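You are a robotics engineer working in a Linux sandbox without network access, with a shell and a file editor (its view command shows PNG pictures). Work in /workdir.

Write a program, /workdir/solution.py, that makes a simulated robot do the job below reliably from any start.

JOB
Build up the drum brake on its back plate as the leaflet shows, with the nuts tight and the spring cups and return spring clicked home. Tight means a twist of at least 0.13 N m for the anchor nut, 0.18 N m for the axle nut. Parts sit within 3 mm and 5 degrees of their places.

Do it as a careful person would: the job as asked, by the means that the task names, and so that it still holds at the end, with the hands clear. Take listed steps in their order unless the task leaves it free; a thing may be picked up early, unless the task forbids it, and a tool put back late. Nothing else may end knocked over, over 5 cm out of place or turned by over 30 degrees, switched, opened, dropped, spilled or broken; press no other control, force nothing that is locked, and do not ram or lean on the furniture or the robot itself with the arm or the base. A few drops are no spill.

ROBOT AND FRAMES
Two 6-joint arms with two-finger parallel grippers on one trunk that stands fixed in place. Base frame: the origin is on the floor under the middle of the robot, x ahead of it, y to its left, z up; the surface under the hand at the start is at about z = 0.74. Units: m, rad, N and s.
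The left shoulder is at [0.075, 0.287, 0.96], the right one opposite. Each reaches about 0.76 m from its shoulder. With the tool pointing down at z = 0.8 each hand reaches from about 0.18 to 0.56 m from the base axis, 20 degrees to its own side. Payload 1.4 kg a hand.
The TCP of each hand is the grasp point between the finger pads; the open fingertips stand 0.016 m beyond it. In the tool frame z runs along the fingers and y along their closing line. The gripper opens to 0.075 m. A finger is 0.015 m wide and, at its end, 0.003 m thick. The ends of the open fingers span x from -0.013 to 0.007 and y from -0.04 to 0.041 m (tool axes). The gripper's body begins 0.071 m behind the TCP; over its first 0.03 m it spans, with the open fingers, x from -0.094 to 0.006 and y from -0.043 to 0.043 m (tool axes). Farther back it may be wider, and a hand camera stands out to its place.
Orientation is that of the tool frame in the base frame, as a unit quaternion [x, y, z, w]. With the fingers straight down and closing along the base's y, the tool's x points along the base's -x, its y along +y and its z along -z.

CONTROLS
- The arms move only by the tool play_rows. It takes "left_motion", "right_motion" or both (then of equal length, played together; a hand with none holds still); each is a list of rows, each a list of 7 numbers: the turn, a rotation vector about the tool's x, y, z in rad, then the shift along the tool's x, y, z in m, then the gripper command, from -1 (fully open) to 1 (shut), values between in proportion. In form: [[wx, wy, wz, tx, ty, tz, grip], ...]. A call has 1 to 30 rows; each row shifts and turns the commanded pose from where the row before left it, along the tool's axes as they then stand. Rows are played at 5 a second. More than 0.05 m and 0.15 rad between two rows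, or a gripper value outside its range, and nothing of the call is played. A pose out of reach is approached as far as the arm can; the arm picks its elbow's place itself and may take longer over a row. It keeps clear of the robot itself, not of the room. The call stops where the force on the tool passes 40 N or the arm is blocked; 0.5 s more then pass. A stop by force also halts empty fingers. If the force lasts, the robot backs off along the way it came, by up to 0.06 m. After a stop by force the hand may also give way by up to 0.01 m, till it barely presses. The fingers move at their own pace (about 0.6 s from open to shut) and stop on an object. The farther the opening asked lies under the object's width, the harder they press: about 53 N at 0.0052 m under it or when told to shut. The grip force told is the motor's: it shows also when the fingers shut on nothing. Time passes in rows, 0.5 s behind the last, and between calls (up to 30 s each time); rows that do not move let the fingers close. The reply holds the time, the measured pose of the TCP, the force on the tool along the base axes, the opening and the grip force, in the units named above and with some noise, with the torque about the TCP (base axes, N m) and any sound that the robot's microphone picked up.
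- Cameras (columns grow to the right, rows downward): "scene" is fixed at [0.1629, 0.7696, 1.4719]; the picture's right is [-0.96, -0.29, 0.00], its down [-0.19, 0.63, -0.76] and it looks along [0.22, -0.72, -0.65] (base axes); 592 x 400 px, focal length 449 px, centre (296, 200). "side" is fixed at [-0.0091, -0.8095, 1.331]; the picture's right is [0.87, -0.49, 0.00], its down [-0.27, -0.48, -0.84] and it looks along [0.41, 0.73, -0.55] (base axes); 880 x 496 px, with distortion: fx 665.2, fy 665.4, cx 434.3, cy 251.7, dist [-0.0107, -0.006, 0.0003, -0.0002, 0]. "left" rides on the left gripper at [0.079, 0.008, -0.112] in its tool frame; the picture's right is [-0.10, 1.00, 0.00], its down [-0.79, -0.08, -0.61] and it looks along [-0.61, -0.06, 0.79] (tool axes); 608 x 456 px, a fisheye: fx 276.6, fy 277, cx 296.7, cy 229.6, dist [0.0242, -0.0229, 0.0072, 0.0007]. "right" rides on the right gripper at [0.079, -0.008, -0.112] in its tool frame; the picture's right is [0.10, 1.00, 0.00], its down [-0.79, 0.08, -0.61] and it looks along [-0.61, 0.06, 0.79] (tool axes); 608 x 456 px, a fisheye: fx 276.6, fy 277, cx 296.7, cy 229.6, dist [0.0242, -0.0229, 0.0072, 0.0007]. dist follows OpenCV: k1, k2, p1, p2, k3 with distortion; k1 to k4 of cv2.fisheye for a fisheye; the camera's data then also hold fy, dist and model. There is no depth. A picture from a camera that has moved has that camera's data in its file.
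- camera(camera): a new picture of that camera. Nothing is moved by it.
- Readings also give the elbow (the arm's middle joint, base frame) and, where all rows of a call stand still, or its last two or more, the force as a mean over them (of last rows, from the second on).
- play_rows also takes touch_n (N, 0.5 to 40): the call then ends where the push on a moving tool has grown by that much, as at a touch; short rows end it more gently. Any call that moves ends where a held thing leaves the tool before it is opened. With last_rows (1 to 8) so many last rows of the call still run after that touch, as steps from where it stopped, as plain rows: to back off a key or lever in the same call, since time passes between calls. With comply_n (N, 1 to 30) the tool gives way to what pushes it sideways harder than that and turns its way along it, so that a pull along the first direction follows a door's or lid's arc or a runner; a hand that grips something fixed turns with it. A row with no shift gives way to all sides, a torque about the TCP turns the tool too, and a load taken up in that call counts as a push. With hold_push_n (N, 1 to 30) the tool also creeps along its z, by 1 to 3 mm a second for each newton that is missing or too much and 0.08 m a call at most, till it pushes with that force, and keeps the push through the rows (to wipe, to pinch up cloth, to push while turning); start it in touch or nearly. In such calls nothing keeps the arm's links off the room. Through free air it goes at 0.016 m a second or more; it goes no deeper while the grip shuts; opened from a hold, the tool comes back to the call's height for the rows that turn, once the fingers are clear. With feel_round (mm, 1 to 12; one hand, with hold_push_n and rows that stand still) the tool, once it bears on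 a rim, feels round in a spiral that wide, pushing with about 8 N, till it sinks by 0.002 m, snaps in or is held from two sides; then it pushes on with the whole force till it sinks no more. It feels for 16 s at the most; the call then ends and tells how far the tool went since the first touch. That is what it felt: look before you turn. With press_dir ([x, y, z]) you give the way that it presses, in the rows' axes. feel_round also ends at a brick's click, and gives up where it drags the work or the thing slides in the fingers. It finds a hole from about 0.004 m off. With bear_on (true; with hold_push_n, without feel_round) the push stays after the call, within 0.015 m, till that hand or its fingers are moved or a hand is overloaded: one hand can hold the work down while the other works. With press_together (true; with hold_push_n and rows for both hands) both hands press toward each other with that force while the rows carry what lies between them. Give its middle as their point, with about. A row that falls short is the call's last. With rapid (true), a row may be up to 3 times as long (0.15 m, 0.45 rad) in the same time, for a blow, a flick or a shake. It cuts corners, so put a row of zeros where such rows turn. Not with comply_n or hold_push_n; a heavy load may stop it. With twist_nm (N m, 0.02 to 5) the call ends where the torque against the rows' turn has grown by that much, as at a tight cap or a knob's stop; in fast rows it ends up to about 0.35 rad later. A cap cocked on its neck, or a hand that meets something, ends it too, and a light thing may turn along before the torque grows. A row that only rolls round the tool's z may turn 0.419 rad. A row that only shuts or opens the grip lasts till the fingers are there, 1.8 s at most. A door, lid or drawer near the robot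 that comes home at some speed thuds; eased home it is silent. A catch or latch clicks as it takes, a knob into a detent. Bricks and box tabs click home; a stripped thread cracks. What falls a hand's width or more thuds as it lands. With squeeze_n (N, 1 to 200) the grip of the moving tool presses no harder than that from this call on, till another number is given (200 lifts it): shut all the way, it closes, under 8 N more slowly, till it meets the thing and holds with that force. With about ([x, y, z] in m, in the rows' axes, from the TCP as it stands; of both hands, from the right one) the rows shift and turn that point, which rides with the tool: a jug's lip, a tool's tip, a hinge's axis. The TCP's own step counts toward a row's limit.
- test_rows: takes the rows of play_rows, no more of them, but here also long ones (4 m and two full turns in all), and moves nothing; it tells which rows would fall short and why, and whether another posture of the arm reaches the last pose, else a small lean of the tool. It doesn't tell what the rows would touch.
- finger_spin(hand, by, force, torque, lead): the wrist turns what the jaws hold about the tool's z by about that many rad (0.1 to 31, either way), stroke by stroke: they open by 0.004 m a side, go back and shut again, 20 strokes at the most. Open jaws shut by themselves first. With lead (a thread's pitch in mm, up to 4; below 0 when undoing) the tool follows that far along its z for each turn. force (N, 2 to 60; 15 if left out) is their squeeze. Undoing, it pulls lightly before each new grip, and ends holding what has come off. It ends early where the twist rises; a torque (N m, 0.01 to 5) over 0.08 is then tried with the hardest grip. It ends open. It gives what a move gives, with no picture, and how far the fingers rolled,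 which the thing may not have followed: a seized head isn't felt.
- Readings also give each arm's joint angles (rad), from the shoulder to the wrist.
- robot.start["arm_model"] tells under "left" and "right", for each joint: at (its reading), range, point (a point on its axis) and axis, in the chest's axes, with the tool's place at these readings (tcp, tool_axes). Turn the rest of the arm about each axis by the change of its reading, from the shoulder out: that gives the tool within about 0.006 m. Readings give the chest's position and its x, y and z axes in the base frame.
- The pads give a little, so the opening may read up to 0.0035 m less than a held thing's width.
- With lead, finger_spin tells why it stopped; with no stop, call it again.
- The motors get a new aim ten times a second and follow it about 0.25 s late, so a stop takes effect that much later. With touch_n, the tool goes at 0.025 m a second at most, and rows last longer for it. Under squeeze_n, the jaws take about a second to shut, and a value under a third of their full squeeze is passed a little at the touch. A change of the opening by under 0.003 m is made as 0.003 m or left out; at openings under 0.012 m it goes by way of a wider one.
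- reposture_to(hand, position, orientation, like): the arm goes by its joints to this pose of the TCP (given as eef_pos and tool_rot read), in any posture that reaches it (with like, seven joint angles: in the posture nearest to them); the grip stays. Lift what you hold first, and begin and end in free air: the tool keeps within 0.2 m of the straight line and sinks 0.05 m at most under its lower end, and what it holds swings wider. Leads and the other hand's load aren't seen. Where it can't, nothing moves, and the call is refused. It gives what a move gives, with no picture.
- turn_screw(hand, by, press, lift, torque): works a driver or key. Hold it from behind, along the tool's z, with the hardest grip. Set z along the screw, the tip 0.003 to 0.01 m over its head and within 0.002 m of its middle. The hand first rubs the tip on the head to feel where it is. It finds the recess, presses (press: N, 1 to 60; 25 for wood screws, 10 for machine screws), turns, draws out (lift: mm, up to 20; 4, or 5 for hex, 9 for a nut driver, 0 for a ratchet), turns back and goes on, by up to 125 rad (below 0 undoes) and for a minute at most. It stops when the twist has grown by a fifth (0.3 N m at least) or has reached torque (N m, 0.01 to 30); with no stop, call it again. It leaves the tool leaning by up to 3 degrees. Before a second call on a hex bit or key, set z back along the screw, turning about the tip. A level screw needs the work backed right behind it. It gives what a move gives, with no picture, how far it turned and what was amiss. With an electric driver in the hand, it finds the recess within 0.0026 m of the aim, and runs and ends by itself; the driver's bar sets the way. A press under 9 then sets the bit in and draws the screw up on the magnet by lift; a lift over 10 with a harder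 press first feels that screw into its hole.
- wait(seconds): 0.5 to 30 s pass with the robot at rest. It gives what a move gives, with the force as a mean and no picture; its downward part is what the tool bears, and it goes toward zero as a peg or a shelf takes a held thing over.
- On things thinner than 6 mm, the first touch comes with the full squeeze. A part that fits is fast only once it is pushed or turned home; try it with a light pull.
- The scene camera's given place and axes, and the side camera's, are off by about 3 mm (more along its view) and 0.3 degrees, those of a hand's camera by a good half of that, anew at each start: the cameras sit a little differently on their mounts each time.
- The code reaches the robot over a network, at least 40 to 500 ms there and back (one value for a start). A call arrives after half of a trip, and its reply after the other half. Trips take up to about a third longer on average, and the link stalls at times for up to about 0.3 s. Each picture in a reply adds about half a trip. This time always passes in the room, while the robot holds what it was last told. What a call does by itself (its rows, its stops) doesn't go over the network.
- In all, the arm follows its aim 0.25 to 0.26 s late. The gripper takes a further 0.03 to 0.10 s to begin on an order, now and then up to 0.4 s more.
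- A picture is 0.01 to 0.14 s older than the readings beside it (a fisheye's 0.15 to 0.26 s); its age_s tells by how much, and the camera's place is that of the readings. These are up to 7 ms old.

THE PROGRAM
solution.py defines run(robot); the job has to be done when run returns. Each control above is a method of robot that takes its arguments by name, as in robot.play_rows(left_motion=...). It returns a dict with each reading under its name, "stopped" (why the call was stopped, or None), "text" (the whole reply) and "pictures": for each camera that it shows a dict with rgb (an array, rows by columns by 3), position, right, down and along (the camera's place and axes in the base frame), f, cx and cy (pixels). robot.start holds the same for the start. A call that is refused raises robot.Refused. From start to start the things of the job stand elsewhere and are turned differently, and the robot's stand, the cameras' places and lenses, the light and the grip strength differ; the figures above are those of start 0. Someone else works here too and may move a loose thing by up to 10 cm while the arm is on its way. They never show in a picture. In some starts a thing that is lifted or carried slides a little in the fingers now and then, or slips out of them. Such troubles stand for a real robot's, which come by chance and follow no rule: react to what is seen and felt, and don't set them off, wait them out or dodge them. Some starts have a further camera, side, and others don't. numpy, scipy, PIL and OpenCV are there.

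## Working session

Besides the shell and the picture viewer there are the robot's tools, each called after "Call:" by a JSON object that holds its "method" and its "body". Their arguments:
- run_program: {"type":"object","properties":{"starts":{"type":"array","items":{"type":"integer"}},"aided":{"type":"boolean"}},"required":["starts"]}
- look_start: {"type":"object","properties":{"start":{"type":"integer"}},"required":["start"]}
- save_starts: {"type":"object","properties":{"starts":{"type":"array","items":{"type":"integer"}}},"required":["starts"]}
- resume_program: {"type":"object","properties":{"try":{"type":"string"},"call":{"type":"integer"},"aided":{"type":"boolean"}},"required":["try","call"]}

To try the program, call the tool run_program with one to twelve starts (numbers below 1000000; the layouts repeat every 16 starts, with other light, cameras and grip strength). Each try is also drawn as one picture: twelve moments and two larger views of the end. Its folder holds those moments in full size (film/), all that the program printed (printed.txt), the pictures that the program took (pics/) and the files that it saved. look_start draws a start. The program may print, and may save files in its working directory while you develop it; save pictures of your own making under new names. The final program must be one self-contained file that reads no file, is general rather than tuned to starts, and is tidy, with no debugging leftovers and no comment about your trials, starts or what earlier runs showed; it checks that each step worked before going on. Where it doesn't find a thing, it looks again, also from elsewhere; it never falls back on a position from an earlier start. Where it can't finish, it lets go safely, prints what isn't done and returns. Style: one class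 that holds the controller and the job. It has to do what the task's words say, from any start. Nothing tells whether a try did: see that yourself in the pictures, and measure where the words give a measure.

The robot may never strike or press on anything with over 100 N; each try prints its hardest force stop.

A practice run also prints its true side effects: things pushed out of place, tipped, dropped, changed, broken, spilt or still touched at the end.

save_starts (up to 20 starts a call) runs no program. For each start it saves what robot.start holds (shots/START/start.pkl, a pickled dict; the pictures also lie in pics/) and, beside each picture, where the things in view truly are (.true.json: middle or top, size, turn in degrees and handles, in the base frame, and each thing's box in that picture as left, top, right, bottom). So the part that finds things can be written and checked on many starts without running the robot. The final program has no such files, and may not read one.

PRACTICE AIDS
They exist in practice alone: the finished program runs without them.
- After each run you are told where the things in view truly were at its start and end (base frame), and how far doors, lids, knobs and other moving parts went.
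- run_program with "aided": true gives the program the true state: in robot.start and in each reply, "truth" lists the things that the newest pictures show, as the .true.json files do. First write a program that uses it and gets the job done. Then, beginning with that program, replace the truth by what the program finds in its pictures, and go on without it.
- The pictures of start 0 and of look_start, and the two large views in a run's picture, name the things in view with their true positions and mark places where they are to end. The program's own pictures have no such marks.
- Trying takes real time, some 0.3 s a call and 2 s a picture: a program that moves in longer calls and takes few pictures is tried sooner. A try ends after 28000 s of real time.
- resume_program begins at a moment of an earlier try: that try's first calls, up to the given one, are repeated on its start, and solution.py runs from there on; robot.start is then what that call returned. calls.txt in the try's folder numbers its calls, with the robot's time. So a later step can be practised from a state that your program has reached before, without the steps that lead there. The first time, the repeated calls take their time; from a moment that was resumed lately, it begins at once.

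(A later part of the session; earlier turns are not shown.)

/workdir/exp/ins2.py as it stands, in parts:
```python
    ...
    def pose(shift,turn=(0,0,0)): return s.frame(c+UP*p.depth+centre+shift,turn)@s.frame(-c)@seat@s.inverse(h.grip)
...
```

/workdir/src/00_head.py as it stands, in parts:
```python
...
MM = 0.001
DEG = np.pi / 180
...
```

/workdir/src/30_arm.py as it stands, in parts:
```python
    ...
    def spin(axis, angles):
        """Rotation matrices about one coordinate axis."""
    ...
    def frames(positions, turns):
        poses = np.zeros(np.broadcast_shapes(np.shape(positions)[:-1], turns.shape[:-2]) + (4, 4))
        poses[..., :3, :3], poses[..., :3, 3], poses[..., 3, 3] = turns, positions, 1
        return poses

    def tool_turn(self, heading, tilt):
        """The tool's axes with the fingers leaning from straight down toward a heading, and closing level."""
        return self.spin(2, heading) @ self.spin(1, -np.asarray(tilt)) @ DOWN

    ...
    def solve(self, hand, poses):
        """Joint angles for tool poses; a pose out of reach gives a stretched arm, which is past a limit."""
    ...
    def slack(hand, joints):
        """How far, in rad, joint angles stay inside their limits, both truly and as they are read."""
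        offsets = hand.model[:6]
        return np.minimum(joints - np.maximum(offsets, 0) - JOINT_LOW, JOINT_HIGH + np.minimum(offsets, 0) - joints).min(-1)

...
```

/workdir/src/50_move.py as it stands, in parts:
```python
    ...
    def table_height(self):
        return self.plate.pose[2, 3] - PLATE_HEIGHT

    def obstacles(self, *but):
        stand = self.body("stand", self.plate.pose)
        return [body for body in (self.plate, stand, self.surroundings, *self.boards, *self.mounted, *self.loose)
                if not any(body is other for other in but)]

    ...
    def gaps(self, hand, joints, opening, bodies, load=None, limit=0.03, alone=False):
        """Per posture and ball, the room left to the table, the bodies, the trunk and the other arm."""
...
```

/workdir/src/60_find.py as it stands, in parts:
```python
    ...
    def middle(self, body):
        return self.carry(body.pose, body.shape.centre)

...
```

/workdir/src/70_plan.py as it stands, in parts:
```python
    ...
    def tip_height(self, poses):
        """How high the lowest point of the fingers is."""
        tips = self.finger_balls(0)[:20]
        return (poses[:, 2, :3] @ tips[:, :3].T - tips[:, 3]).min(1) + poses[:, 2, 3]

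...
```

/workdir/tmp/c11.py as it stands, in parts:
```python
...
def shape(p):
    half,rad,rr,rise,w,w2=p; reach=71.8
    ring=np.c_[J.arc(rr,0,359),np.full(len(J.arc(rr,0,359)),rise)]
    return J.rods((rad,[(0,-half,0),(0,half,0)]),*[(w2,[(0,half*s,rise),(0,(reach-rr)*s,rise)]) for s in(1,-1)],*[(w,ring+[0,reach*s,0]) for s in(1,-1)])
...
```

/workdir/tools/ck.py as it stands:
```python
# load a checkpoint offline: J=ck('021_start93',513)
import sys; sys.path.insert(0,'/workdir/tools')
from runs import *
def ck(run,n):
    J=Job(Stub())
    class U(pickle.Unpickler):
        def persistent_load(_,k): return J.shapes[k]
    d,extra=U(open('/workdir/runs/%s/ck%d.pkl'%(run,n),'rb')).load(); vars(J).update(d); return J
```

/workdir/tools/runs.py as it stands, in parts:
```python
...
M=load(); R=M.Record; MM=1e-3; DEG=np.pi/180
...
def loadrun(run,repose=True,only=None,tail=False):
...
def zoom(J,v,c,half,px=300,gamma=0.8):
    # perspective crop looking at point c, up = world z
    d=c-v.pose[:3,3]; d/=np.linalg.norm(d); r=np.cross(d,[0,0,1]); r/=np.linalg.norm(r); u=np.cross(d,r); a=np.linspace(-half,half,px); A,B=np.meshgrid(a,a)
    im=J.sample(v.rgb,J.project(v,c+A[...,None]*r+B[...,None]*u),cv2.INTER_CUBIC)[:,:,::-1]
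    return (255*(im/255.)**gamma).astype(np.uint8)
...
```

```bash
cd /workdir; cat src/30_arm.py; sed -n 60,155p src/05_class.py
```

```text
    # ------------------------------------------------------------------ the arms

    @staticmethod
    def spin(axis, angles):
        """Rotation matrices about one coordinate axis."""
        i, j = (axis + 1) % 3, (axis + 2) % 3
        turn = np.zeros(np.shape(angles) + (3, 3))
        turn[..., axis, axis] = 1
        turn[..., i, i] = turn[..., j, j] = np.cos(angles)
        turn[..., j, i] = np.sin(angles)
        turn[..., i, j] = -np.sin(angles)
        return turn

    @staticmethod
    def frames(positions, turns):
        poses = np.zeros(np.broadcast_shapes(np.shape(positions)[:-1], turns.shape[:-2]) + (4, 4))
        poses[..., :3, :3], poses[..., :3, 3], poses[..., 3, 3] = turns, positions, 1
        return poses

    def tool_turn(self, heading, tilt):
        """The tool's axes with the fingers leaning from straight down toward a heading, and closing level."""
        return self.spin(2, heading) @ self.spin(1, -np.asarray(tilt)) @ DOWN

    @staticmethod
    def heading(pose):
        return np.arctan2(-pose[..., 0, 1], pose[..., 1, 1])

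    @staticmethod
    def tilt(pose):
        return np.arctan2(-pose[..., 2, 0], -pose[..., 2, 2])

    def linkage(self, hand, joints):
        """The tool's pose, the elbow and the two wrist points for joint angles."""
        q = np.moveaxis(joints, -1, 0)
        yaw = hand.base[:3, :3] @ self.spin(2, hand.side * q[0])
        forearm = yaw @ self.spin(1, q[1] + q[2] - np.pi / 2)
        wrist = yaw @ self.spin(1, q[1] + q[2] + q[3] - np.pi)
        elbow = hand.base[:3, 3] + yaw @ [0.02, 0, 0] + yaw @ self.spin(1, q[1]) @ [0, 0, 0.264]
        pitch_point = elbow + forearm @ [0.245, 0, 0.06]
        roll_point = pitch_point + wrist @ [0, 0, -0.074]
        turn = wrist @ self.spin(0, hand.side * (np.pi / 2 - q[4])) @ self.spin(2, -hand.side * q[5]) @ DOWN
        return self.frames(roll_point + turn @ WRIST_TO_TCP, turn), elbow, pitch_point, roll_point

    def forward(self, hand, joints):
        return self.linkage(hand, joints)[0]

    def solve(self, hand, poses):
        """Joint angles for tool poses; a pose out of reach gives a stretched arm, which is past a limit."""
        poses = self.inverse(hand.base) @ poses
        wrist = poses[..., :3, 3] - poses[..., :3, :3] @ WRIST_TO_TCP
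        yaw = np.arctan2(wrist[..., 1], wrist[..., 0])
        rest = self.spin(2, -yaw) @ poses[..., :3, :3] @ DOWN
        pitch = np.arctan2(rest[..., 0, 2], rest[..., 2, 2])
        lean = -np.arcsin(np.clip(rest[..., 1, 2], -1, 1))
        roll = np.arctan2(rest[..., 1, 0], rest[..., 1, 1])
        out = np.hypot(wrist[..., 0], wrist[..., 1]) - 0.02 + 0.074 * np.sin(pitch)
        up = wrist[..., 2] + 0.074 * np.cos(pitch)
        upper, fore = 0.264, np.hypot(0.245, 0.06)
        bend = np.arccos(np.clip((out ** 2 + up ** 2 - upper ** 2 - fore ** 2) / (2 * upper * fore), -1, 1))
        lift = np.arctan2(out, up) - np.arctan2(fore * np.sin(bend), upper + fore * np.cos(bend))
        elbow = bend + np.arctan2(0.06, 0.245)
        return np.stack([hand.side * yaw, lift, elbow, pitch - lift - elbow + np.pi, np.pi / 2 - hand.side * lean,
                         -hand.side * roll], -1)

    def strain_for(self, hand, joints, point, force, torque=0.0):
        """How far the joints' commands must lead for a point of the tool to push with a force and twist about the upright."""
        here, moved = self.forward(hand, joints), self.forward(hand, joints + np.eye(6) * 1e-5)
        shifts, turns = (moved - here)[:, :3] @ np.r_[point, 1], moved[:, 1, :3] @ here[0, :3] - here[1, :3] @ here[0, :3]
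        return (shifts @ force + turns * torque) / 1e-5 / STIFFNESS

    @staticmethod
    def slack(hand, joints):
        """How far, in rad, joint angles stay inside their limits, both truly and as they are read."""
        offsets = hand.model[:6]
        return np.minimum(joints - np.maximum(offsets, 0) - JOINT_LOW, JOINT_HIGH + np.minimum(offsets, 0) - joints).min(-1)

    @staticmethod
    def joint_error(model, joints, lag=0.0):
        """True minus read joint angles: offset, a share that grows with the angle, and backlash."""
        return model[:6] + model[6:12] * (joints - JOINT_MIDDLE) + model[12:18] * lag

    def set_model(self, hand, model):
        """Takes over an arm's errors: those of its joints, and a shift and tilt about the posture where it was trued."""
        hand.model, hand.base = model, self.frame(hand.shoulder)
        home, bent = self.forward(hand, JOINT_HOME + [np.zeros(6), model[:6]])[:, :3, 3]
        hand.base = self.frame(home + model[18:21], (*model[21:], 0)) @ self.frame(hand.shoulder - bent)

    def true_joints(self, hand):
        return hand.joints + self.joint_error(hand.model, hand.joints, hand.lag) + hand.local

    def tool_pose(self, hand):
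        return self.forward(hand, self.true_joints(hand))

    def aim_for(self, hand, joints):
        """The readings at which the arm truly has these joint angles."""
        return joints - self.joint_error(hand.model, joints - hand.model[:6]) - hand.local

    def make_hand(self, name):
        mount = self.frame(CAMERA_MOUNT[name][:3], CAMERA_MOUNT[name][3:])
        side = -8 * SIDE[name]
        balls = [(x, y, -77, 14) for x in np.linspace(-81, -8, 5) for y in (-30, -10, 10, 30)]
        balls += [(1, y, z, 4.5) for y in np.linspace(-39, 39, 9) for z in (-68, -86)]
        balls += [(x, y, -68, 4.5) for x in np.linspace(-90, -9, 9) for y in (-39, 39)]
        balls += [(-44, 0, z, 32) for z in (-105, -128, -150, -175)] + [(x, side, -124, 4.5) for x in np.linspace(-10, 70, 11)]
        balls += [(87, side, -122, 14)] + [(87 + x, side + y, z - 122, 6) for x, z in ((11, -2), (2, 11)) for y in (-8, 8)]
        return Record(name=name, side=SIDE[name], shoulder=SHOULDER[name], base=self.frame(SHOULDER[name]),
                      balls=np.array(balls) * MM, given_mount=mount, mount=mount, model=np.zeros(len(ARM_MEAN)),
                      local=np.zeros(6), joints=None, command=None, lag=np.zeros(6),
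                      opening=FULL_OPENING, width=FULL_OPENING, held=None, grip=None, grasp=None, planned=None, hold=0.0)

    def take_reply(self, reply, lost=()):
        """Keeps the readings of a reply; the hands in lost no longer know their commanded pose."""
        self.reply = reply
        self.listen(reply)
        for hand in self.hands:
            position, turn = reply[hand.name + "_eef_pos"], Rotation.from_quat(reply[hand.name + "_tool_rot"]).as_matrix()
            hand.joints = self.solve(hand, hand.base @ self.frame(position - hand.shoulder, turn))
            hand.width = reply[hand.name + "_grip_width"]
            if hand.command is None or any(hand is other for other in lost):
                hand.command = hand.joints
            hand.lag = np.clip((hand.command - hand.joints) / PLAY, -1, 1)

    def listen(self, reply):
        """Notes whether a clip was last heard to snap home or to pop off."""
        for sound in re.findall(r"snap|click|pop", " ".join(re.findall(r"heard:.*", reply["text"]))):
            self.snapped = sound != "pop"
            self.note("HEARD", sound)  #dev

    def play(self, *tracks, **options):
        """Plays (hand, commanded joint angles per row) tracks together; tells whether they ran to their end."""
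        tracks = [(hand, self.within_row_limits(hand, path)) for hand, path in tracks]
        count = max(len(path) for _, path in tracks)
        for first in range(0, count, 30):
            motions = {}
            for hand, path in tracks:
                path = np.array([hand.command] + [path[min(i, len(path) - 1)] for i in range(first, min(first + 30, count))])
                poses = self.forward(hand, path)
                steps = [self.twist(self.inverse(a) @ b) for a, b in zip(poses, poses[1:])]
                grip = 1 - 2 * hand.opening / FULL_OPENING
                motions[hand.name + "_motion"] = [np.r_[step[3:], step[:3], grip].round(7).tolist() for step in steps]
                hand.command = path[-1]
            reply = self.robot.play_rows(**motions, **options)
            self.take_reply(reply, [hand for hand, _ in tracks if reply["stopped"]])
            if "out of reach" in reply["text"]: self.note("REACH", re.findall(r"out of reach.*", reply["text"])[0][40:150])  #dev
            if reply["stopped"]:
                self.note("stopped", reply["stopped"])  #dev
                self.stops += 1
                return False
        return True

    def spaced(self, hand, corners, pace=1.0):
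        """Rows along straight joint moves through the corners, at a share of the top pace."""
        dense = np.vstack([corners[:1]] + [np.linspace(a, b, 21)[1:] for a, b in zip(corners, corners[1:])])
        poses = self.forward(hand, dense)
        shifts = np.linalg.norm(np.diff(poses[:, :3, 3], axis=0), axis=1) / 0.042
        turns = np.linalg.norm(np.diff(poses[:, :3, :3], axis=0), axis=(1, 2)) / np.sqrt(2) / 0.125
        bends = np.abs(np.diff(dense, axis=0)).max(1) / 0.16
        way = np.r_[0, np.cumsum(np.maximum.reduce([shifts, turns, bends]) / pace + 1e-9)]
        marks = np.linspace(0, way[-1], int(np.ceil(way[-1])) + 1)[1:]
        return np.stack([np.interp(marks, way, column) for column in dense.T], 1)

    @staticmethod
    def shaken(rows, first, last):
        """The rows with a dither on top, whose size (in dead bands) goes from first to last, and a plain row to end."""
        beats = np.arange(len(rows)) // 2
        size = np.linspace(first, last, beats[-1] + 1)[beats] * (-1.0) ** beats
        return np.vstack([rows + size[:, None] * DITHER, rows[-1:]])

    def settle(self, hand, pose, tolerance=2.5 * MM, lead=None):
        """Goes to a pose in free air and shakes the friction out of the joints, again if it rests too far off."""
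        goal = self.aim_for(hand, self.solve(hand, pose))
        lead = self.spaced(hand, [hand.command, goal], 0.5) if lead is None else lead
        for size in (1.45, 1.35, 1.35, 1.6):
            if not self.play((hand, np.vstack([lead, self.shaken(np.tile(goal, (14, 1)), size, 0.65)]))):
                return
            hand.command = goal + 0.6 * (hand.joints - goal)
            hand.lag, lead = (hand.command - hand.joints) / PLAY, goal[None]
            miss = self.carry(self.tool_pose(hand), PAD) - self.carry(pose, PAD)
            self.note("settle", hand.name, (hand.joints - goal) / DEG, miss / MM)  #dev
            if np.linalg.norm(miss * [1, 1, 0.7]) < tolerance:
                return

    def set_opening(self, hand, opening, **options):
        hand.opening = float(np.clip(opening, 0, FULL_OPENING))
        self.play((hand, [hand.command]), **options)

    def finger_balls(self, opening):
        """Balls (x, y, z, radius) in the tool frame that fill the fingers."""
        balls = []
        for z in (14.5, 11.5, 8, 4, -1, -7, -14, -23, -34, -46, -57):
            low, high, thick = (np.interp(-z, -FINGER[:, 0], FINGER[:, k]) for k in (1, 2, 3))
            for x in np.linspace(low + thick / 2, min(high, 6) - thick / 2, int((high - low) / (thick * 0.7 + 1)) + 1):
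                balls += [(x, side * (opening / MM + thick) / 2, z, thick / 2) for side in (1, -1)]
        return np.array(balls) * MM

    def look(self, hand):
        """A picture from a hand's camera, with the pose that the arm's model gives it and the gripper masked out."""
        reply = self.robot.camera(camera=hand.name)
        self.listen(reply)
        view = self.make_view(reply["pictures"][hand.name])
        view.hand, view.joints, view.lag, view.width = hand, hand.joints, hand.lag, hand.width
        view.pose = self.tool_pose(hand) @ hand.mount
        view.lit = view.free.copy()
        self.mask_gripper(view)
        self.keep(view)  #dev
        return view

    def mask_gripper(self, view):
        back = self.inverse(view.hand.mount)
        corners = np.array([[(x, y, z) for x in (low, high) for y in (-0.5, thick)] for z, low, high, thick in FINGER]) * MM
        pieces = [(corners[k:k + 2].reshape(-1, 3) + [0, view.width / 2, 0]) * [1, side, 1]
                  for k in range(len(FINGER) - 1) for side in (1, -1)]
        grid = np.meshgrid(np.linspace(-0.095, 0.012, 5), np.linspace(-0.05, 0.05, 7), (-0.06, -0.2))
        mask = np.zeros_like(view.lit)
        for piece in (*pieces, np.stack(grid, -1).reshape(-1, 3)):
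            pixels = self.lens_project(view.lens, self.carry(back, piece))
            cv2.fillPoly(mask, [cv2.convexHull(np.round(pixels).astype(np.int32))], 1)
        view.free, view.fields = view.lit & (1 - cv2.dilate(mask, np.ones((5, 5)))), None

RAG_HEAP = ((0, 110), (25, 102), (50, 85), (75, 60))

# Each kind of part: how many, its colour, its order of symmetry about z (0: round), whether either end may be up,
# and the tilts (degrees, about its y) at which it lies still.
KINDS = {name: Record(count=count, colour=colour, order=order, reversible=reversible, rests=rests)
         for name, count, colour, order, reversible, rests in (
             ("anchor bush", 2, "brass", 0, True, (0, 90)),
             ("cam bush", 1, "brass", 0, False, (0, 180, 74, 86)),
             ("left shoe", 1, "grey", 1, False, (0,)),
             ("right shoe", 1, "grey", 1, False, (0,)),
             ("camshaft", 1, "grey", 2, False, (0, 180, 86)),
             ("roller", 2, "grey", 0, True, (0, 90)),
             ("link", 1, "grey", 2, True, (0,)),
             ("anchor nut", 2, "grey", 6, True, (0, 90)),
             ("steady spring", 2, "blue", 0, True, (0, 90)),
             ("cup", 2, "grey", 0, False, (0, 180, 90)),
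             ("return spring", 1, "red", 2, False, (0, 75, 180)),
             ("hub", 1, "grey", 0, False, (0,)),
             ("washer", 1, "grey", 0, True, (0,)),
             ("axle nut", 1, "brass", 6, True, (0, 90)))}
LEANINGS = (25, 55, 125, 155)
CLIPS = ("cup", "return spring")
ROUND_THE_CAM = ("camshaft", "roller", "return spring")
LARGE = ("left shoe", "right shoe", "hub", "return spring", "link", "camshaft")

# Where each kind can be pinched, in mm: the point, a direction, the width, and whether the fingers close along
# that direction or anywhere across it.
X, Y, Z = np.eye(3)
ALONG, ACROSS = True, False
FLATS = [(np.cos(angle), np.sin(angle), 0) for angle in np.arange(0, 180, 60) * DEG]
WALL = [np.array([np.cos(angle), np.sin(angle), 0]) for angle in np.array([84, 90, 96]) * DEG]
PINCHES = {
    "anchor bush": [((0, 0, 10.5), Z, 17, ACROSS), ((0, 0, 9.5), Z, 19, ALONG)],
    "cam bush": [((0, 0, 18), Z, 28, ACROSS), ((0, 0, 5), Z, 18.4, ACROSS), ((0, 0, 10.5), Z, 21, ALONG)],
    "left shoe": [(110.75 * way + 27 * Z, way, 7.5, ALONG) for way in WALL],
    "right shoe": [(-110.75 * way + 27 * Z, way, 7.5, ALONG) for way in WALL],
    "camshaft": [((0, 0, 46), X, 18.6, ALONG), ((0, 0, 44), (0.09, 0.996, 0), 40.8, ALONG), ((0, 0, 15), Z, 15, ACROSS)],
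    "roller": [((0, 0, 9), Z, 20.7, ACROSS), ((0, 0, 7), Z, 14, ALONG)],
    "link": [((0, y, z), X, 24, ALONG) for y, z in ((0, 5.5), (22, 3), (-22, 3))],
    "anchor nut": [((0, 0, 6), way, 16.8, ALONG) for way in FLATS] + [((0, 0, 4.9), Y, 19.4, ALONG), ((0, 0, 4.9), Z, 9.8, ALONG)],
    "steady spring": [((0, 0, 8), Z, 15.6, ACROSS)],
    "cup": [((0, 0, 5), Z, 18.8, ACROSS), ((0, 0, 4.6), Z, 9.2, ALONG)],
    "return spring": [((0, y, 0), Y, 12.8, ACROSS) for y in (0, 16, -16, 30, -30)],
    "hub": [((0, 0, 41), Z, 46.6, ACROSS)],
    "washer": [((0, 0, 3), Z, 36, ACROSS)],
    "axle nut": [((0, 0, 7.5), way, 24, ALONG) for way in FLATS] + [((0, 0, 6.5), Y, 27.7, ALONG), ((0, 0, 6.5), Z, 13, ALONG)]}
CAM_PINCHES = [((0, 0, 45), way, 2 * np.abs(CAM_HEAD @ way[:2]).max(), ALONG)
               for way in [(np.sin(angle), np.cos(angle), 0) for angle in np.array([-30, -24, -14, 5, 90]) * DEG]]
PAD = np.array([0, 0, 10.5 * MM])
TILTS = np.r_[np.arange(-40, 45, 5), 45, np.arange(47.5, 54, 1.25), 55, 57.5, 60] * DEG
# Where room is short, a pinch may be moved ahead and up by so many mm; where reach is, back to the part's near side.
NUDGES = ((0, 0), (0, 2), (3, 0), (-3, 0), (0, 4), (3, 3), (-3, 3), (0, 6), (-3, 6), (0, 8), (-4, 8), (0, 12))
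NEAR_NUDGES = ((-6, 0), (-6, 3), (-8, 1), (-8, 4))
# A roller may also be pinched this much higher, which keeps the fingers over the cam's head.
HIGH_PINCH = 7
# Under this strain a plan is good enough; a regrasp counts for that much.
EASY_STRAIN = 2.6
DETOUR_STRAIN = 0.8
# How far back the hand may slant on its first way up from a pinch, as from under the plate's rim.
SLANTS = (0, 0.02, 0.04)
# The tries to get a part onto its pin: the steps by which the aim is moved ahead and aside, and whether the part leans.
TRIES = ((0, 0, True), (0, 0, True), (0, 0, False), (1, 0, True), (-1, 0, True), (0, 0, True), (0, 1, False), (0, -1, False))

# The nuts are run down in a light grip, which slips before the plate would turn, and are then tried with a set torque.
THREAD_PITCH = 1.5 * MM
THREAD_LENGTH = 9 * MM
SPANNER_PLAY = 14 * MM
SPANNER_SQUEEZE = 15
PROOF_TORQUE = {"anchor nut": 0.33, "axle nut": 0.4}
CLICK_FORCES = (20, 24, 28)

EDGE_FLOOR = 2.5
GRAIN_FLOOR = 5.0
EDGE_NOISE = 0.7
# A colour's stain: the two channels whose ratio tells it from wood, where the stain begins, how soon it is full,
# and within how many mm of a part it counts as that part's.
STAINS = {"grey": (2, 0, 0.05, 0.33, 5), "blue": (2, 0, 0.3, 0.5, 5), "brass": (1, 2, 0.1, 0.35, 5), "red": (0, 1, 0.12, 0.3, 20)}
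# How much a grey face stains, by the upward part of the ray that it mirrors.
SHEEN = ((-1, 0.25), (0.15, 1))


class BrakeBuilder:
    """Controller and job: sees the parts, plans the grips and builds up the brake."""

    def __init__(self, robot):
        self.robot = robot
        self.hands = [self.make_hand(name) for name in HANDS]
        self.snapped, self.cam_square = False, True
        self.take_reply(robot.start)
        self.shapes = self.make_shapes()
        self.plate = Record(kind="plate", shape=self.shapes["plate"], pose=self.frame((0.5, 0, TABLE_GUESS + PLATE_HEIGHT)))
        self.plate_guess = self.plate.pose[:3, 3].copy()
        self.surroundings = self.body("surroundings", self.plate.pose)
        self.site, self.spent, self.stops, self.done = None, [], 0, 0
        self.boards, self.loose, self.mounted, self.sightings = [], [], [], []
```

```bash
cd /workdir; grep -n "^\(39[0-9]\|40[0-6]\) " runs/028_start141/log.txt | cut -c1-220; echo; grep -n "^\(80[0-9]\|81[0-9]\|82[0-9]\) " runs/028_start142/log.txt | cut -c1-220; cat tools/sec.sh; ls runs/028_start141/pics | tail -62 | head -14; ls tools
```

```text
571:390 1167 1577 inspected roller [0.7478 0.3023 0.7477] 0 0.504 roller/0:0.50 cup/0:0.32 cup/0:0.32
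572:390 1167 1577 plan roller None False
573:390 1167 1581 rough plan ('left', 12.87, 50)
574:390 1167 1581 route left 9.93 3
575:391 1177 1585 settle left [-0.49 1.57 -3.38 0.86 -0.26 -0.01] [4.98 6.25 3.62]
576:392 1181 1587 settle left [-0.07 0.20 0.79 -0.34 -0.01 -0.17] [-2.56 1.21 -7.22]
577:393 1185 1589 settle left [-0.08 0.62 -0.76 0.33 0.07 0.03] [-0.11 1.34 -2.75]
578:394 1185 1590 resight roller 0.313 [-1.01 -2.98 -0.66]
579:395 1191 1592 settle left [-0.06 -0.65 0.32 0.36 0.07 0.05] [-0.28 1.07 4.41]
580:396 1195 1594 settle left [0.08 0.08 -1.15 0.90 0.17 0.14] [1.40 -0.78 4.92]
581:397 1198 1596 settle left [-0.03 -1.15 0.66 -1.85 -0.23 -0.09] [7.39 -0.39 14.30]
582:398 1202 1598 settle left [-0.02 0.11 0.50 -0.79 0.20 0.03] [0.22 0.92 -2.68]
583:400 1205 1599 shut left 20.7 0 43.2
584:402 1209 1601 route left 7.08 3
585:404 1212 1603 route left 9.82 3
586:406 1214 1607 inspected roller [0.7789 0.2996 0.7478] 2.09e-06 0.501 roller/0:0.50 roller/90:0.07 cup/90:0.05
587:406 1214 1607 plan roller None False
588:406 1214 1608 rough plan None
589:406 1214 1608 route left 5 3

960:800 2481 3114 inspected anchor nut [0.7529 0.2893 0.7465] 1.91e-06 0.42 anchor nut/0:0.40 cup/180:0.27 cup/180:0.26
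961:800 2481 3114 plan anchor nut ('left', 1.38, 48) False
962:800 2481 3114 route left 8.98 3
963:801 2489 3118 settle left [0.02 -0.97 -0.29 -0.59 -0.24 -0.27] [6.17 -0.73 15.58]
964:802 2493 3121 settle left [-0.11 -1.19 0.46 -0.78 -0.28 -0.03] [4.31 0.68 13.32]
965:803 2497 3123 settle left [-0.02 0.09 1.05 -0.06 -0.09 -0.12] [-4.62 -0.02 -8.22]
966:804 2500 3127 settle left [-0.01 0.03 -2.17 0.78 -0.08 -0.04] [6.26 0.07 13.29]
967:805 2500 3128 resight anchor nut 0.44 [-1.79 0.96 -0.92]
968:806 2506 3133 settle left [0.04 0.67 -0.49 -0.38 -0.03 0.17] [1.10 -0.70 -3.56]
969:807 2510 3137 settle left [0.08 0.11 0.36 -0.40 0.03 0.16] [-0.63 -1.14 -2.73]
970:808 2514 3140 settle left [-0.03 0.11 -0.50 1.17 -0.04 -0.11] [-2.23 0.33 -0.72]
971:809 2518 3143 settle left [-0.18 -1.51 3.14 -1.78 -0.14 -0.13] [-2.84 1.96 0.70]
972:811 2520 3145 shut left 16.8 0 41.9
973:813 2524 3148 route left 5 3
974:815 2527 3153 route left 5 3
975:817 2530 3159 inspected anchor nut [0.7602 0.2877 0.7463] 1.21e-06 0.417 anchor nut/0:0.41 cup/180:0.30 cup/180:0.30
976:817 2530 3161 plan anchor nut ('left', 2.6, 50) True
977:817 2530 3161 route left 5 3
978:818 2541 3168 settle left [0.15 -1.52 -0.88 -0.31 -0.42 -0.34] [8.78 -3.85 25.95]
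979:819 2545 3171 settle left [0.04 0.97 -1.65 0.91 -0.03 -0.11] [0.48 -0.63 -2.38]
980:820 2545 3173 resight anchor nut 0.34 [-0.8653 -0.5195 -0.8148]
981:821 2550 3178 settle left [-0.03 -0.39 1.10 -0.63 -0.16 -0.07] [-1.18 0.07 -1.43]
982:823 2552 3180 shut left 19.4 0 41.3
983:825 2556 3183 route left 3.53 3
984:827 2558 3188 route left 10.3 3
985:829 2560 3196 inspected anchor nut [0.7832 0.2893 0.7466] 0 0.392 anchor nut/0:0.35 cup/180:0.29 cup/0:0.29
986:829 2560 3196 plan anchor nut None False
987:829 2560 3197 rough plan None
988:829 2560 3197 route left 5 3
sec () 
{ 
    sed -n "/===== $2 /,/RESULT $2 /p" runs/${R:-021}_start$1/log.txt | grep -v -E " (settle|sight|route|large|CHECKPOINT|board|calibrated) " | cut -d' ' -f1,4- | cut -c1-${W:-190}
}
550_left.json
550_left.png
552_left.json
552_left.png
554_left.json
554_left.png
556_left.json
556_left.png
558_left.json
558_left.png
560_left.json
560_left.png
562_left.json
562_left.png
ba0.py
ba1.py
base.py
both.sh
build.py
cases.py
ck.py
dev.py
dry.py
ed.py
fake.py
geo.py
harness.py
kin2.py
kinfit.py
layout0.py
lg.sh
montage.py
moves.py
pfit.py
pipe.py
plans.py
platefit.py
plot.py
runs.py
sec.sh
shapeba.py
show.py
stock.py
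zm.py
```

```bash
cd /workdir; export OMP_NUM_THREADS=1 OPENBLAS_NUM_THREADS=1; sed -i 's/385,/380,/' tmp/q31.py; timeout 250 python tmp/q31.py 2>&1 | cut -c1-420
```

```text
[('camshaft', array([ 0.059, -0.012,  0.025]), 0.08)]
028_start141 roller [0.745 0.298 0.748] [('cup', array([0.619, 0.227, 0.758]), 0.43), ('roller', array([0.745, 0.298, 0.748]), 0.54)] [0.555 0.254 0.754]
3
3.49 0.0207 0.0387 52 0 elbow 0.66 slack 0.2 pad-mid [-4. -0. 10.] tip 9.7 0.0097 0.0024
3.52 0.0207 0.0387 51 0 elbow 0.55 slack 0.09 pad-mid [-3. -0.  8.] tip 7.7 0.0077 0.0036
4.67 0.0207 0.0387 52 -15 elbow 0.54 slack 0.08 pad-mid [-3.9  1.  10. ] tip 9.7 0.008 0.0024
028_start142 cup [0.752 0.286 0.747] [('cup', array([0.752, 0.286, 0.747]), 0.44)] [0.555 0.204 0.755]
8
1.0 0.0194 0.0374 49 0 elbow 0.77 slack 0.31 pad-mid [0.  0.  5.9] tip 3.5 0.0035 0.0061
1.08 0.0194 0.0374 48 0 elbow 0.7 slack 0.24 pad-mid [0. 0. 4.] tip 1.5 0.0015 0.0073
1.46 0.0194 0.0374 50 0 elbow 0.83 slack 0.37 pad-mid [0.  0.  5.9] tip 3.5 0.0035 0.0028
1.48 0.016800000000000002 0.034800000000000005 54 -30 elbow 0.68 slack 0.22 pad-mid [ 0.  -0.   5.9] tip 3.5 0.0035 0.0049
1.67 0.016800000000000002 0.034800000000000005 52 -30 elbow 0.61 slack 0.15 pad-mid [ 0.  -0.   5.9] tip 3.5 0.0035 0.0077
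1.84 0.016800000000000002 0.034800000000000005 55 -30 elbow 0.74 slack 0.28 pad-mid [ 0.  -0.   5.9] tip 3.5 0.0035 0.0015
2.03 0.0194 0.0374 45 0 elbow 0.58 slack 0.12 pad-mid [-3. -0.  4.] tip 1.5 0.0015 0.0138
2.35 0.016800000000000002 0.034800000000000005 51 -30 elbow 0.59 slack 0.13 pad-mid [-2.6  1.5  3.9] tip 1.5 0.0015 0.0062
```

```bash
cd /workdir; for d in runs/02[0-8]_start*; do s=${d##*start}; l=$((s%16)); [ -f $d/log.txt ] || continue; grep -H -E "inspected [a-z ]+ \[0\.7[0-9]" $d/log.txt | head -2 | sed "s/^runs\//L$l /; s/\/log.txt:/ /" | cut -c1-130; done
```

```text
L4 020_start68 636 1918 4177 inspected cup [0.7286 0.1528 0.757] 1.21e-06 0.36 cup/0:0.36 anchor nut/0:0.24 anchor nut/0:0.23
L4 020_start68 722 2130 4446 inspected cup [0.7278 0.154 0.757] 1.71e-06 0.374 cup/0:0.36 anchor nut/0:0.26 anchor nut/0:0.24
L6 020_start70 774 2411 4269 inspected washer [0.7305 -0.3179 0.756] 59.5 0.227 cup/121:0.15 washer/0:0.11 cup/90:0.08
L6 020_start70 828 2550 4445 inspected washer [0.7387 -0.3174 0.7586] 61.3 0.228 cup/118:0.14 cup/61:0.12 washer/0:0.11
L13 020_start77 741 2098 3808 inspected roller [0.7462 0.3001 0.749] 0 0.388 roller/0:0.39 cup/180:0.20 cup/0:0.20
L4 021_start84 834 2482 3851 inspected cup [0.7232 0.1551 0.7575] 1.71e-06 0.232 cup/0:0.23 cup/0:0.21 cup/0:0.21
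L4 021_start84 925 2677 4030 inspected cup [0.728 0.1548 0.7576] 0 0.517 cup/0:0.52 cup/180:0.36 cup/180:0.36
L13 021_start93 518 1560 2474 inspected roller [0.7479 0.3012 0.7472] 0 0.538 roller/0:0.54 cup/0:0.31 cup/0:0.31
L14 021_start94 852 2650 3918 inspected anchor nut [0.7541 0.2922 0.7458] 8.54e-07 0.507 anchor nut/0:0.50 cup/180:0.39 cup/180:0.
L4 025_start84 554 1730 344 inspected cup [0.7246 0.1555 0.7568] 0 0.315 cup/0:0.31 anchor nut/0:0.23 anchor nut/0:0.22
L4 025_start84 682 2092 807 inspected cup [0.7272 0.1565 0.7569] 1.21e-06 0.451 cup/0:0.45 anchor nut/0:0.32 anchor nut/0:0.32
L4 026_start100 1179 3337 3981 inspected cup [0.7323 0.1527 0.7571] 0 0.386 cup/0:0.38 cup/56:0.25 cup/180:0.24
L13 026_start109 549 1624 1876 inspected roller [0.7482 0.2987 0.7473] 0 0.508 roller/0:0.51 cup/0:0.29 cup/0:0.29
L14 026_start110 875 2561 2978 inspected anchor nut [0.7507 0.2897 0.746] 0 0.412 anchor nut/0:0.31 cup/180:0.27 cup/180:0.27
L13 027_start125 333 985 1442 inspected roller [0.7477 0.301 0.747] 0 0.564 roller/0:0.56 cup/0:0.30 cup/0:0.30
L14 027_start126 637 2036 2374 inspected anchor nut [0.7529 0.2878 0.7459] 2.7e-06 0.479 anchor nut/0:0.47 cup/180:0.32 cup/180:0.
L13 028_start141 390 1167 1577 inspected roller [0.7478 0.3023 0.7477] 0 0.504 roller/0:0.50 cup/0:0.32 cup/0:0.32
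L13 028_start141 406 1214 1607 inspected roller [0.7789 0.2996 0.7478] 2.09e-06 0.501 roller/0:0.50 roller/90:0.07 cup/90:0.05
L14 028_start142 800 2481 3114 inspected anchor nut [0.7529 0.2893 0.7465] 1.91e-06 0.42 anchor nut/0:0.40 cup/180:0.27 cup/180:0.
L14 028_start142 817 2530 3159 inspected anchor nut [0.7602 0.2877 0.7463] 1.21e-06 0.417 anchor nut/0:0.41 cup/180:0.30 cup/180:0
```

```bash
cd /workdir; for a in "021_start93 518" "026_start109 549" "027_start125 333" "021_start94 852" "026_start110 875" "027_start126 637"; do set -- $a; echo "== $1"; awk -v n=$2 '$1>=n && $1<=n+22' runs/$1/log.txt | grep -v route | cut -d' ' -f1,4- | cut -c1-130 | head -18; done
```

```text
== 021_start93
518 inspected roller [0.7479 0.3012 0.7472] 0 0.538 roller/0:0.54 cup/0:0.31 cup/0:0.31
518 plan roller None False
522 inspected anchor nut [0.4091 0.4484 0.7452] 1.21e-06 0.671 anchor nut/0:0.67 cup/180:0.45 cup/180:0.45
527 inspected anchor nut [0.586 -0.3199 0.7577] 0 0.785 anchor nut/0:0.78 cup/180:0.47 cup/180:0.46
531 inspected cup [0.3846 -0.0238 0.7453] 1.21e-06 0.536 cup/0:0.53 cup/180:0.42 cup/180:0.42
536 inspected cup [0.6209 0.2283 0.7575] 0 0.569 cup/0:0.56 cup/180:0.40 anchor nut/0:0.37
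== 026_start109
549 inspected roller [0.7482 0.2987 0.7473] 0 0.508 roller/0:0.51 cup/0:0.29 cup/0:0.29
549 plan roller None False
554 inspected cup [0.3835 -0.0239 0.7451] 0 0.541 cup/0:0.54 cup/180:0.42 cup/180:0.42
558 inspected anchor nut [0.5859 -0.3197 0.7577] 0 0.774 anchor nut/0:0.77 cup/180:0.48 cup/180:0.48
563 inspected cup [0.6204 0.2281 0.7572] 0 0.553 cup/0:0.55 cup/180:0.42 cup/180:0.42
567 inspected anchor nut [0.4097 0.447 0.7449] 0 0.599 anchor nut/0:0.59 cup/180:0.40 cup/180:0.40
== 027_start125
333 inspected roller [0.7477 0.301 0.747] 0 0.564 roller/0:0.56 cup/0:0.30 cup/0:0.30
341 inspected cup [0.6193 0.2305 0.7571] 0 0.56 cup/0:0.55 cup/180:0.37 anchor nut/0:0.35
== 021_start94
852 inspected anchor nut [0.7541 0.2922 0.7458] 8.54e-07 0.507 anchor nut/0:0.50 cup/180:0.39 cup/180:0.39
852 plan anchor nut ('left', 1.2, 48) False
853 settle left [-0.36 0.51 -1.36 -0.22 -0.02 -0.02] [4.53 5.38 3.87]
854 settle left [-0.10 1.12 -1.80 0.50 -0.00 -0.23] [1.78 1.73 -2.43]
855 settle left [-0.07 -0.18 1.42 -0.81 -0.04 0.02] [-2.18 0.77 -5.37]
856 settle left [0.02 -0.03 1.54 -0.30 0.08 -0.02] [-4.95 -0.07 -9.28]
857 resight anchor nut 0.402 [-4.20 -1.62 -2.06]
858 settle left [-0.02 -0.34 -0.71 -0.19 -0.05 0.16] [4.85 0.20 9.46]
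859 settle left [-0.01 -0.41 0.44 -0.59 -0.28 -0.05] [1.65 -0.68 3.63]
860 settle left [0.02 -0.09 -0.23 0.26 0.06 0.16] [0.32 -0.23 1.89]
862 shut left 16.8 16 54.2
864 held anchor nut [0.10 0.05 -0.00 0.08 -0.03 0.12] [0.10 -0.08 0.31 -0.03 -0.52 0.07]
866 settle left [0.13 -0.17 0.10 0.42 0.63 -0.64] [-0.54 1.98 -0.18]
867 sight left 0.3 1908 [-1.45 0.62 5.20] [-0.2495 0.7319 0.1946]
867 located 0.3 [4.00 -2.90 0.69]
867 held anchor nut [0.08 0.06 0.06 0.06 -0.01 0.12] [-0.13 -0.00 0.19 0.02 -0.62 -0.03]
867 offset [-4.28 6.02 21.07]
868 settle left [0.02 -0.37 0.03 0.05 0.26 -0.27] [0.71 0.26 3.18]
== 026_start110
875 inspected anchor nut [0.7507 0.2897 0.746] 0 0.412 anchor nut/0:0.31 cup/180:0.27 cup/180:0.27
875 plan anchor nut ('left', 0.98, 48) False
876 settle left [0.17 0.24 -1.65 -0.46 -0.14 -0.07] [7.51 -2.53 9.93]
877 settle left [-0.08 0.74 0.29 -0.45 -0.22 -0.12] [-1.93 0.47 -9.34]
878 settle left [-0.08 1.04 -0.59 1.25 -0.08 -0.16] [-5.52 0.84 -11.60]
879 settle left [-0.03 -0.93 -0.65 -0.59 0.04 0.05] [7.45 0.56 17.25]
880 resight anchor nut 0.36 [-0.15 2.13 -1.09]
881 settle left [-0.03 -0.05 0.86 -0.21 -0.22 -0.07] [-2.86 -0.29 -4.47]
882 settle left [-0.09 0.03 -1.27 0.43 -0.27 0.03] [3.71 0.35 7.28]
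883 stopped stopped in row 10 (left hand): the force on the tool passed its limit at 40 N (the readings are from after the stop); 
885 shut left 16.8 15.8 54.3
887 held anchor nut [0.24 0.21 0.18 0.17 0.03 0.07] [2.22 -0.04 1.32 0.03 0.33 -0.05]
889 settle left [0.19 -0.69 0.23 0.63 0.88 -0.54] [-0.89 2.54 3.53]
890 settle left [-0.32 -0.06 -0.52 0.19 0.05 -0.47] [4.20 1.42 3.51]
891 settle left [0.06 0.22 -0.89 0.56 0.15 -0.11] [1.41 -1.56 2.08]
892 settle left [-0.07 -0.16 0.62 0.24 -0.00 -0.17] [-2.06 3.33 -3.24]
893 sight left 0.315 1929 [-1.67 2.25 1.24] [0.914 -0.0905 0.14]
893 located 0.315 [-1.31 -1.10 -0.03]
== 027_start126
637 inspected anchor nut [0.7529 0.2878 0.7459] 2.7e-06 0.479 anchor nut/0:0.47 cup/180:0.32 cup/180:0.31
637 plan anchor nut ('left', 1.38, 48) False
638 settle left [-0.07 0.36 -0.51 0.09 -0.01 -0.13] [0.73 1.12 -0.98]
639 resight anchor nut 0.371 [-2.60 2.18 -0.94]
640 settle left [-0.06 -0.28 -1.40 0.26 -0.31 -0.01] [5.96 0.06 12.53]
641 settle left [-0.07 0.12 0.91 -1.06 -0.12 0.11] [-0.65 0.47 -4.70]
642 settle left [0.09 -0.31 1.23 -0.31 0.19 0.06] [-3.17 -0.87 -3.86]
643 settle left [0.04 0.73 -0.63 0.13 -0.06 0.03] [-0.31 -0.80 -4.68]
645 shut left 16.8 15.8 53.3
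647 held anchor nut [0.10 0.05 0.03 0.07 0.00 0.15] [0.25 0.00 0.20 0.02 -1.08 -0.04]
649 settle left [0.17 -1.19 -0.15 0.90 0.62 -0.90] [-0.02 0.92 10.42]
650 settle left [0.14 -0.15 -0.49 0.90 0.46 -0.03] [-0.49 0.19 2.26]
651 sight left 0.3 1876 [0.20 0.08 4.92] [0.2343 0.2412 -0.4774]
651 located 0.3 [3.07 -2.82 0.30]
651 held anchor nut [0.13 0.08 0.04 0.11 -0.06 0.15] [0.03 -0.00 0.14 -0.06 -1.29 0.11]
651 offset [-4.18 3.34 25.13]
652 settle left [-0.06 0.00 0.25 0.25 0.15 -0.13] [-0.68 2.54 -2.49]
653 settle left [-0.03 0.15 0.29 -0.10 0.17 0.02] [-0.45 1.73 -3.29]
```

```bash
cd /workdir; export OMP_NUM_THREADS=1 OPENBLAS_NUM_THREADS=1; cat > tmp/q33.py <<'E'
import sys; sys.path.insert(0,'/workdir/tools')
from ck import *
ims=[]
for run,c,rng in (('028_start141',(0.747,0.30,0.748),(386,408)),('028_start142',(0.753,0.289,0.747),(797,830))):
    J0,V,_=loadrun('/workdir/runs/'+run,repose=False,only=lambda k:k['tag'].startswith(('take','inspect')))
    V=[v for v in V if rng[0]<=int(v.f.split('/')[-1].split('_')[0])<=rng[1]]
    print([(v.f[-14:],v.tag) for v in V])
    row=[zoom(J0,v,np.array(c),0.07,300) for v in V[:6]]
    while len(row)<6: row.append(row[0]*0)
    ims.append(np.hstack(row))
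cv2.imwrite('/workdir/tmp/m.png',np.vstack(ims))
E
timeout 200 python tmp/q33.py
```

```text
[('/387_right.png', 'inspect roller'), ('/389_right.png', 'inspect roller'), ('s/396_left.png', 'take roller')]
[]Traceback (most recent call last):
  File "/workdir/tmp/q33.py", line 9, in <module>
    while len(row)<6: row.append(row[0]*0)
                                 ~~~^^^
IndexError: list index out of range
```

```bash
cd /workdir; ls runs/028_start142/pics | grep png | sed 's/.png//' | awk -F_ '$1>780 && $1<860' | tr '\n' ' '; echo; ls runs/028_start141/pics | grep png | sed 's/.png//'| awk -F_ '$1>380 && $1<420' | tr '\n' ' '; echo; cat tools/runs.py | head -60; sed -n '/^81[0-3]\b/p;/^82[2-5]\b/p' runs/028_start142/calls.txt; head -c 1500 runs/028_start142/replies.txt
```

```text
789_right 803_right 817_right 830_right 846_right 856_right 858_right 
387_right 389_right 396_left 402_left 405_left 408_left 416_left 
import sys; sys.path.insert(0,'/workdir/tools')
from dev import *
M=load(); R=M.Record; MM=1e-3; DEG=np.pi/180
class Stub:
    def __init__(s): s.start=pickle.load(open('/workdir/shots/0/start.pkl','rb'))
class Job(M.BrakeBuilder):
    def note(s,*a):
        if s.verbose: print(*[np.round(x,3) if isinstance(x,(float,np.ndarray,np.floating)) else x for x in a])
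    def keep(s,v): pass
    verbose=False
_sh=None
def loadrun(run,repose=True,only=None,tail=False):
    global _sh
    if _sh is not None: Job.make_shapes=lambda s:_sh
    J=Job(Stub()); _sh=J.shapes; st=pickle.load(open(run+'/state.pkl','rb')); J.plate.pose=J.surroundings.pose=st['plate']; J.plate_guess=st['plate'][:3,3].copy(); H={h.name:h for h in J.hands}
    for n,h in H.items():
        h.model,h.mount=st['hands'][n]
        if len(h.model)>18: J.set_model(h,np.r_[h.model,np.zeros(23-len(h.model))])
    J.sightings=[R(**{**x,'hand':H[x['hand']]}) for x in st['sightings']]
    V=[]; T={}; J.boards=[J.body(*b) for b in st.get('boards',[])]
    F=sorted([f for f in glob.glob(run+'/pics/*.png') if f.endswith(('left.png','right.png')) and not os.path.basename(f).startswith('000')],key=lambda f:int(os.path.basename(f).split('_')[0]))
    for k,f in zip(st['kept'],F[len(F)-len(st['kept']):] if tail else F):
        assert k['hand'] in f; f=[f]
        if only and not only(k): continue
        v=J.make_view(pic(f[0])); v.__dict__.update(k); v.hand=H[k['hand']]; v.lit=v.free.copy(); J.mask_gripper(v); v.f=f[0]
        if repose: J.repose(v)
        V.append(v); t=k['truth']
        for t in (t['things'] if isinstance(t,dict) else t or []): T[t['name'],tuple(t['centre'])]=t
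    return J,V,list(T.values())
def zoom(J,v,c,half,px=300,gamma=0.8):
    # perspective crop looking at point c, up = world z
    d=c-v.pose[:3,3]; d/=np.linalg.norm(d); r=np.cross(d,[0,0,1]); r/=np.linalg.norm(r); u=np.cross(d,r); a=np.linspace(-half,half,px); A,B=np.meshgrid(a,a)
    im=J.sample(v.rgb,J.project(v,c+A[...,None]*r+B[...,None]*u),cv2.INTER_CUBIC)[:,:,::-1]
    return (255*(im/255.)**gamma).astype(np.uint8)
def ortho(J,v,pose,x0,x1,y0,y1,z=0,ppm=4,grid=10,gamma=0.8):
    # top view in the frame 'pose' (mm); x up, y left
    xs=np.arange(x1,x0,-1/ppm); ys=np.arange(y1,y0,-1/ppm); Y,X=np.meshgrid(ys,xs)
    im=J.sample(v.rgb,J.project(v,J.carry(pose,np.stack([X,Y,0*X+z],-1)*MM)),cv2.INTER_CUBIC)[:,:,::-1]
    im=(255*(im/255.)**gamma).astype(np.uint8).copy()
    if grid:
        for x in range(int(np.ceil(x0/grid))*grid,int(x1)+1,grid):
            for y in range(int(np.ceil(y0/grid))*grid,int(y1)+1,grid):
                cv2.circle(im,(int(round((y1-y)*ppm)),int(round((x1-x)*ppm))),2 if x%50==0 and y%50==0 else 1,(0,255,255),-1)
            if x%(2*grid)==0: cv2.putText(im,str(x),(0,int((x1-x)*ppm)+4),0,.4,(0,0,255),1)
        for y in range(int(np.ceil(y0/grid))*grid,int(y1)+1,grid):
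            if y%(2*grid)==0: cv2.putText(im,str(y),(int((y1-y)*ppm)-10,10),0,.4,(0,0,255),1)
    return im
def withfound(s,only=lambda k:k['tag']=='survey'):
    J,V,T=loadrun('runs/009_start%d'%s,only=only); f=pickle.load(open('tmp/found%d.pkl'%s,'rb'))
    J.boards=[J.body(*b) for b in f['boards']]; J.loose=[J.body(*b[:2]) for b in f['B'][:5]]
    for h,m in zip(J.hands,f['models']): h.model=m
    for v in V: J.repose(v)
    for v,p in zip([v for v in V if v.tag=='survey'],f['poses']): v.pose=p
    return J,V,T
810 2519.0 s play_rows
811 2520.0 s play_rows
812 2521.1 s play_rows
813 2523.7 s play_rows
822 2551.5 s play_rows
823 2552.5 s play_rows
824 2553.7 s play_rows
825 2556.3 s play_rows
#1 play_rows {'left_motion': 7, 'right_motion': 7}
time_s: 2.2
left joints allow a turn about the tool's z of: [2.094, -2.269]
right joints allow a turn about the tool's z of: [2.269, -2.094]
#3 play_rows {'left_motion': 14, 'right_motion': 14}
time_s: 15.0
left joints allow a turn about the tool's z of: [1.745, -2.443]
right joints allow a turn about the tool's z of: [1.92, -2.094]
#6 play_rows {'left_motion': 8, 'right_motion': 8}
time_s: 17.6
left joints allow a turn about the tool's z of: [2.094, -2.094]
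right joints allow a turn about the tool's z of: [2.094, -1.92]
#9 play_rows {'left_motion': 8, 'right_motion': 8}
time_s: 20.2
left joints allow a turn about the tool's z of: [2.443, -1.745]
right joints allow a turn about the tool's z of: [2.269, -1.92]
#12 play_rows {'left_motion': 7, 'right_motion': 7}
time_s: 22.6
left joints allow a turn about the tool's z of: [2.269, -1.92]
right joints allow a turn about the tool's z of: [2.094, -2.094]
#15 play_rows {'left_motion': 9, 'right_motion': 9}
time_s: 25.4
left joints allow a turn about the tool's z of: [1.92, -2.269]
right joints allow a turn about the tool's z of: [2.269, -1.92]
#18 play_rows {'left_motion': 9, 'right_motion': 9}
time_s: 28.2
left joints allow a turn about the tool's z of: [2.094, -2.094]
right joints allow a turn about the tool's z of: [1.92, -2.269]
#21 play_rows {'left_motion': 7, 'right_motion': 7}
time_s: 30.5
left joints allow a turn about the tool's z of: [1.92, -2.269]
right joints allow a tur
```

```bash
cd /workdir; export OMP_NUM_THREADS=1 OPENBLAS_NUM_THREADS=1; grep -n "^FINGER" -A2 src/05_class.py; grep -n "^PLAY\|^DITHER\|^STIFF\|^WRIST\|^BOARD" src/05_class.py; grep -n '"roller"\|"anchor nut"\|board' src/15_shapes.py; cat > tmp/q34.py <<'E'
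import sys; sys.path.insert(0,'/workdir/tools')
from ck import *
J=ck('028_start141',380); h=[h for h in J.hands if h.name=='left'][0]
part=max(J.loose,key=lambda p:J.middle(p)[0]*(J.middle(p)[1]>0.25)); B=J.obstacles(part); c=np.array([0.7478,0.301,J.table_height()])
print(J.table_height(),J.boards[0].pose.round(3),J.boards[0].shape.low,J.boards[0].shape.high,h.model[:6]/DEG)
for roll in (-40,-30,-20,-10,0,10,20,30,40):
  out=[]
  for tip in (3,6,9):
    H,T,A=[g.ravel() for g in np.meshgrid(np.arange(-45,46,5)*DEG,np.arange(44,66,1.)*DEG,np.arange(-10,16,1.)*MM)]
    turns=J.tool_turn(H,T)@J.spin(2,roll*DEG)
    poses=J.frames(c+np.c_[np.cos(H),np.sin(H),0*H]*A[:,None]-turns@M.PAD,turns)
    poses[:,2,3]+=c[2]+tip*MM-J.tip_height(poses)
    q=J.solve(h,poses); ok=np.flatnonzero(J.slack(h,q)>0.04)
    room,f=J.gaps(h,q[ok],0.028,B,None,0.014,alone=True); good=ok[(room[:,~f].min(1)>0.0015)&(room[:,f].min(1)>0)]
    if len(good): k=good[A[good].argmax()]; out.append('tip %d: ahead %.0f head %.0f tilt %.0f'%(tip,A[k]/MM,H[k]/DEG,T[k]/DEG))
    else: out.append('-')
  print(roll,out)
E
timeout 280 python tmp/q34.py
```

```text
21:FINGER = np.array([[16, -6, 5.5, 3], [10, -10, 6.5, 3.5], [0, -17, 7, 5], [-10, -24, 8, 6.5], [-30, -38, 9, 13],
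22-                   [-45, -52, 10, 20], [-62, -90, 11, 28]])
23:FINGER_LINES = (((-0.5, -0.3, 16.4), (-7.5, 0, 13.9), (-13.5, -0.5, 4.9), (-33.5, -0.4, -25.1)),
24-                ((3.5, 4.7, 14.9), (6.5, 5, -0.1), (7.5, 5.6, -10.1), (8, 8.5, -20.1), (8.5, 12.2, -30.1), (9.5, 17.2, -45.1)))
25-
6:PLAY = np.array([0.45, 1.5, 0.9, 0.8, 0.8, 0.8]) * DEG
7:DITHER = np.array([0.55, 1.7, -1.25, 0.85, 0.85, 0.9]) * DEG
8:STIFFNESS = np.array([80.0, 80.0, 80.0, 10.0, 10.0, 10.0])
15:WRIST_TO_TCP = np.array([0.044, 0.0, 0.1663])
39:BOARD_HEIGHT = 0.012
40:            "left board": shape(slab, tube(30.7, 0, 16, 15.3, CAMSHAFT_HOLDER), tube(36, 0, 7, 21, (-83.2, 88.5)),
43:            "right board": shape(slab, *[prism(box(-125, -94, y - 2, y + 2), 0, 8) for y in (52, 76)]),
49:            "roller": shape(tube(20.7, 0, 14, 9.7)),
52:            "anchor nut": self.nut_shape(16.8, 9.8, 11.2),
0.7419246868372745 [[ 1.     0.002  0.     0.555]
 [-0.002  1.     0.     0.254]
 [-0.    -0.     1.     0.754]
 [ 0.     0.     0.     1.   ]] [-0.165 -0.12  -0.012] [0.165 0.12  0.016] [-0.377  0.594 -1.242 -2.    -1.587  2.159]
-40 ['-', '-', 'tip 9: ahead 15 head 20 tilt 55']
-30 ['-', 'tip 6: ahead 1 head 10 tilt 51', 'tip 9: ahead 4 head 10 tilt 52']
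-20 ['-', 'tip 6: ahead -6 head -5 tilt 51', 'tip 9: ahead -2 head -5 tilt 52']
-10 ['-', 'tip 6: ahead -4 head 0 tilt 51', 'tip 9: ahead -1 head 0 tilt 52']
0 ['tip 3: ahead -8 head 0 tilt 50', 'tip 6: ahead -5 head -5 tilt 51', 'tip 9: ahead -2 head -5 tilt 52']
10 ['tip 3: ahead -8 head -5 tilt 50', 'tip 6: ahead -4 head -5 tilt 51', 'tip 9: ahead 2 head -5 tilt 53']
20 ['-', 'tip 6: ahead 7 head -25 tilt 57', 'tip 9: ahead 10 head -25 tilt 58']
30 ['-', 'tip 6: ahead 15 head -20 tilt 57', 'tip 9: ahead 15 head -15 tilt 56']
40 ['-', '-', 'tip 9: ahead 15 head -20 tilt 55']
```

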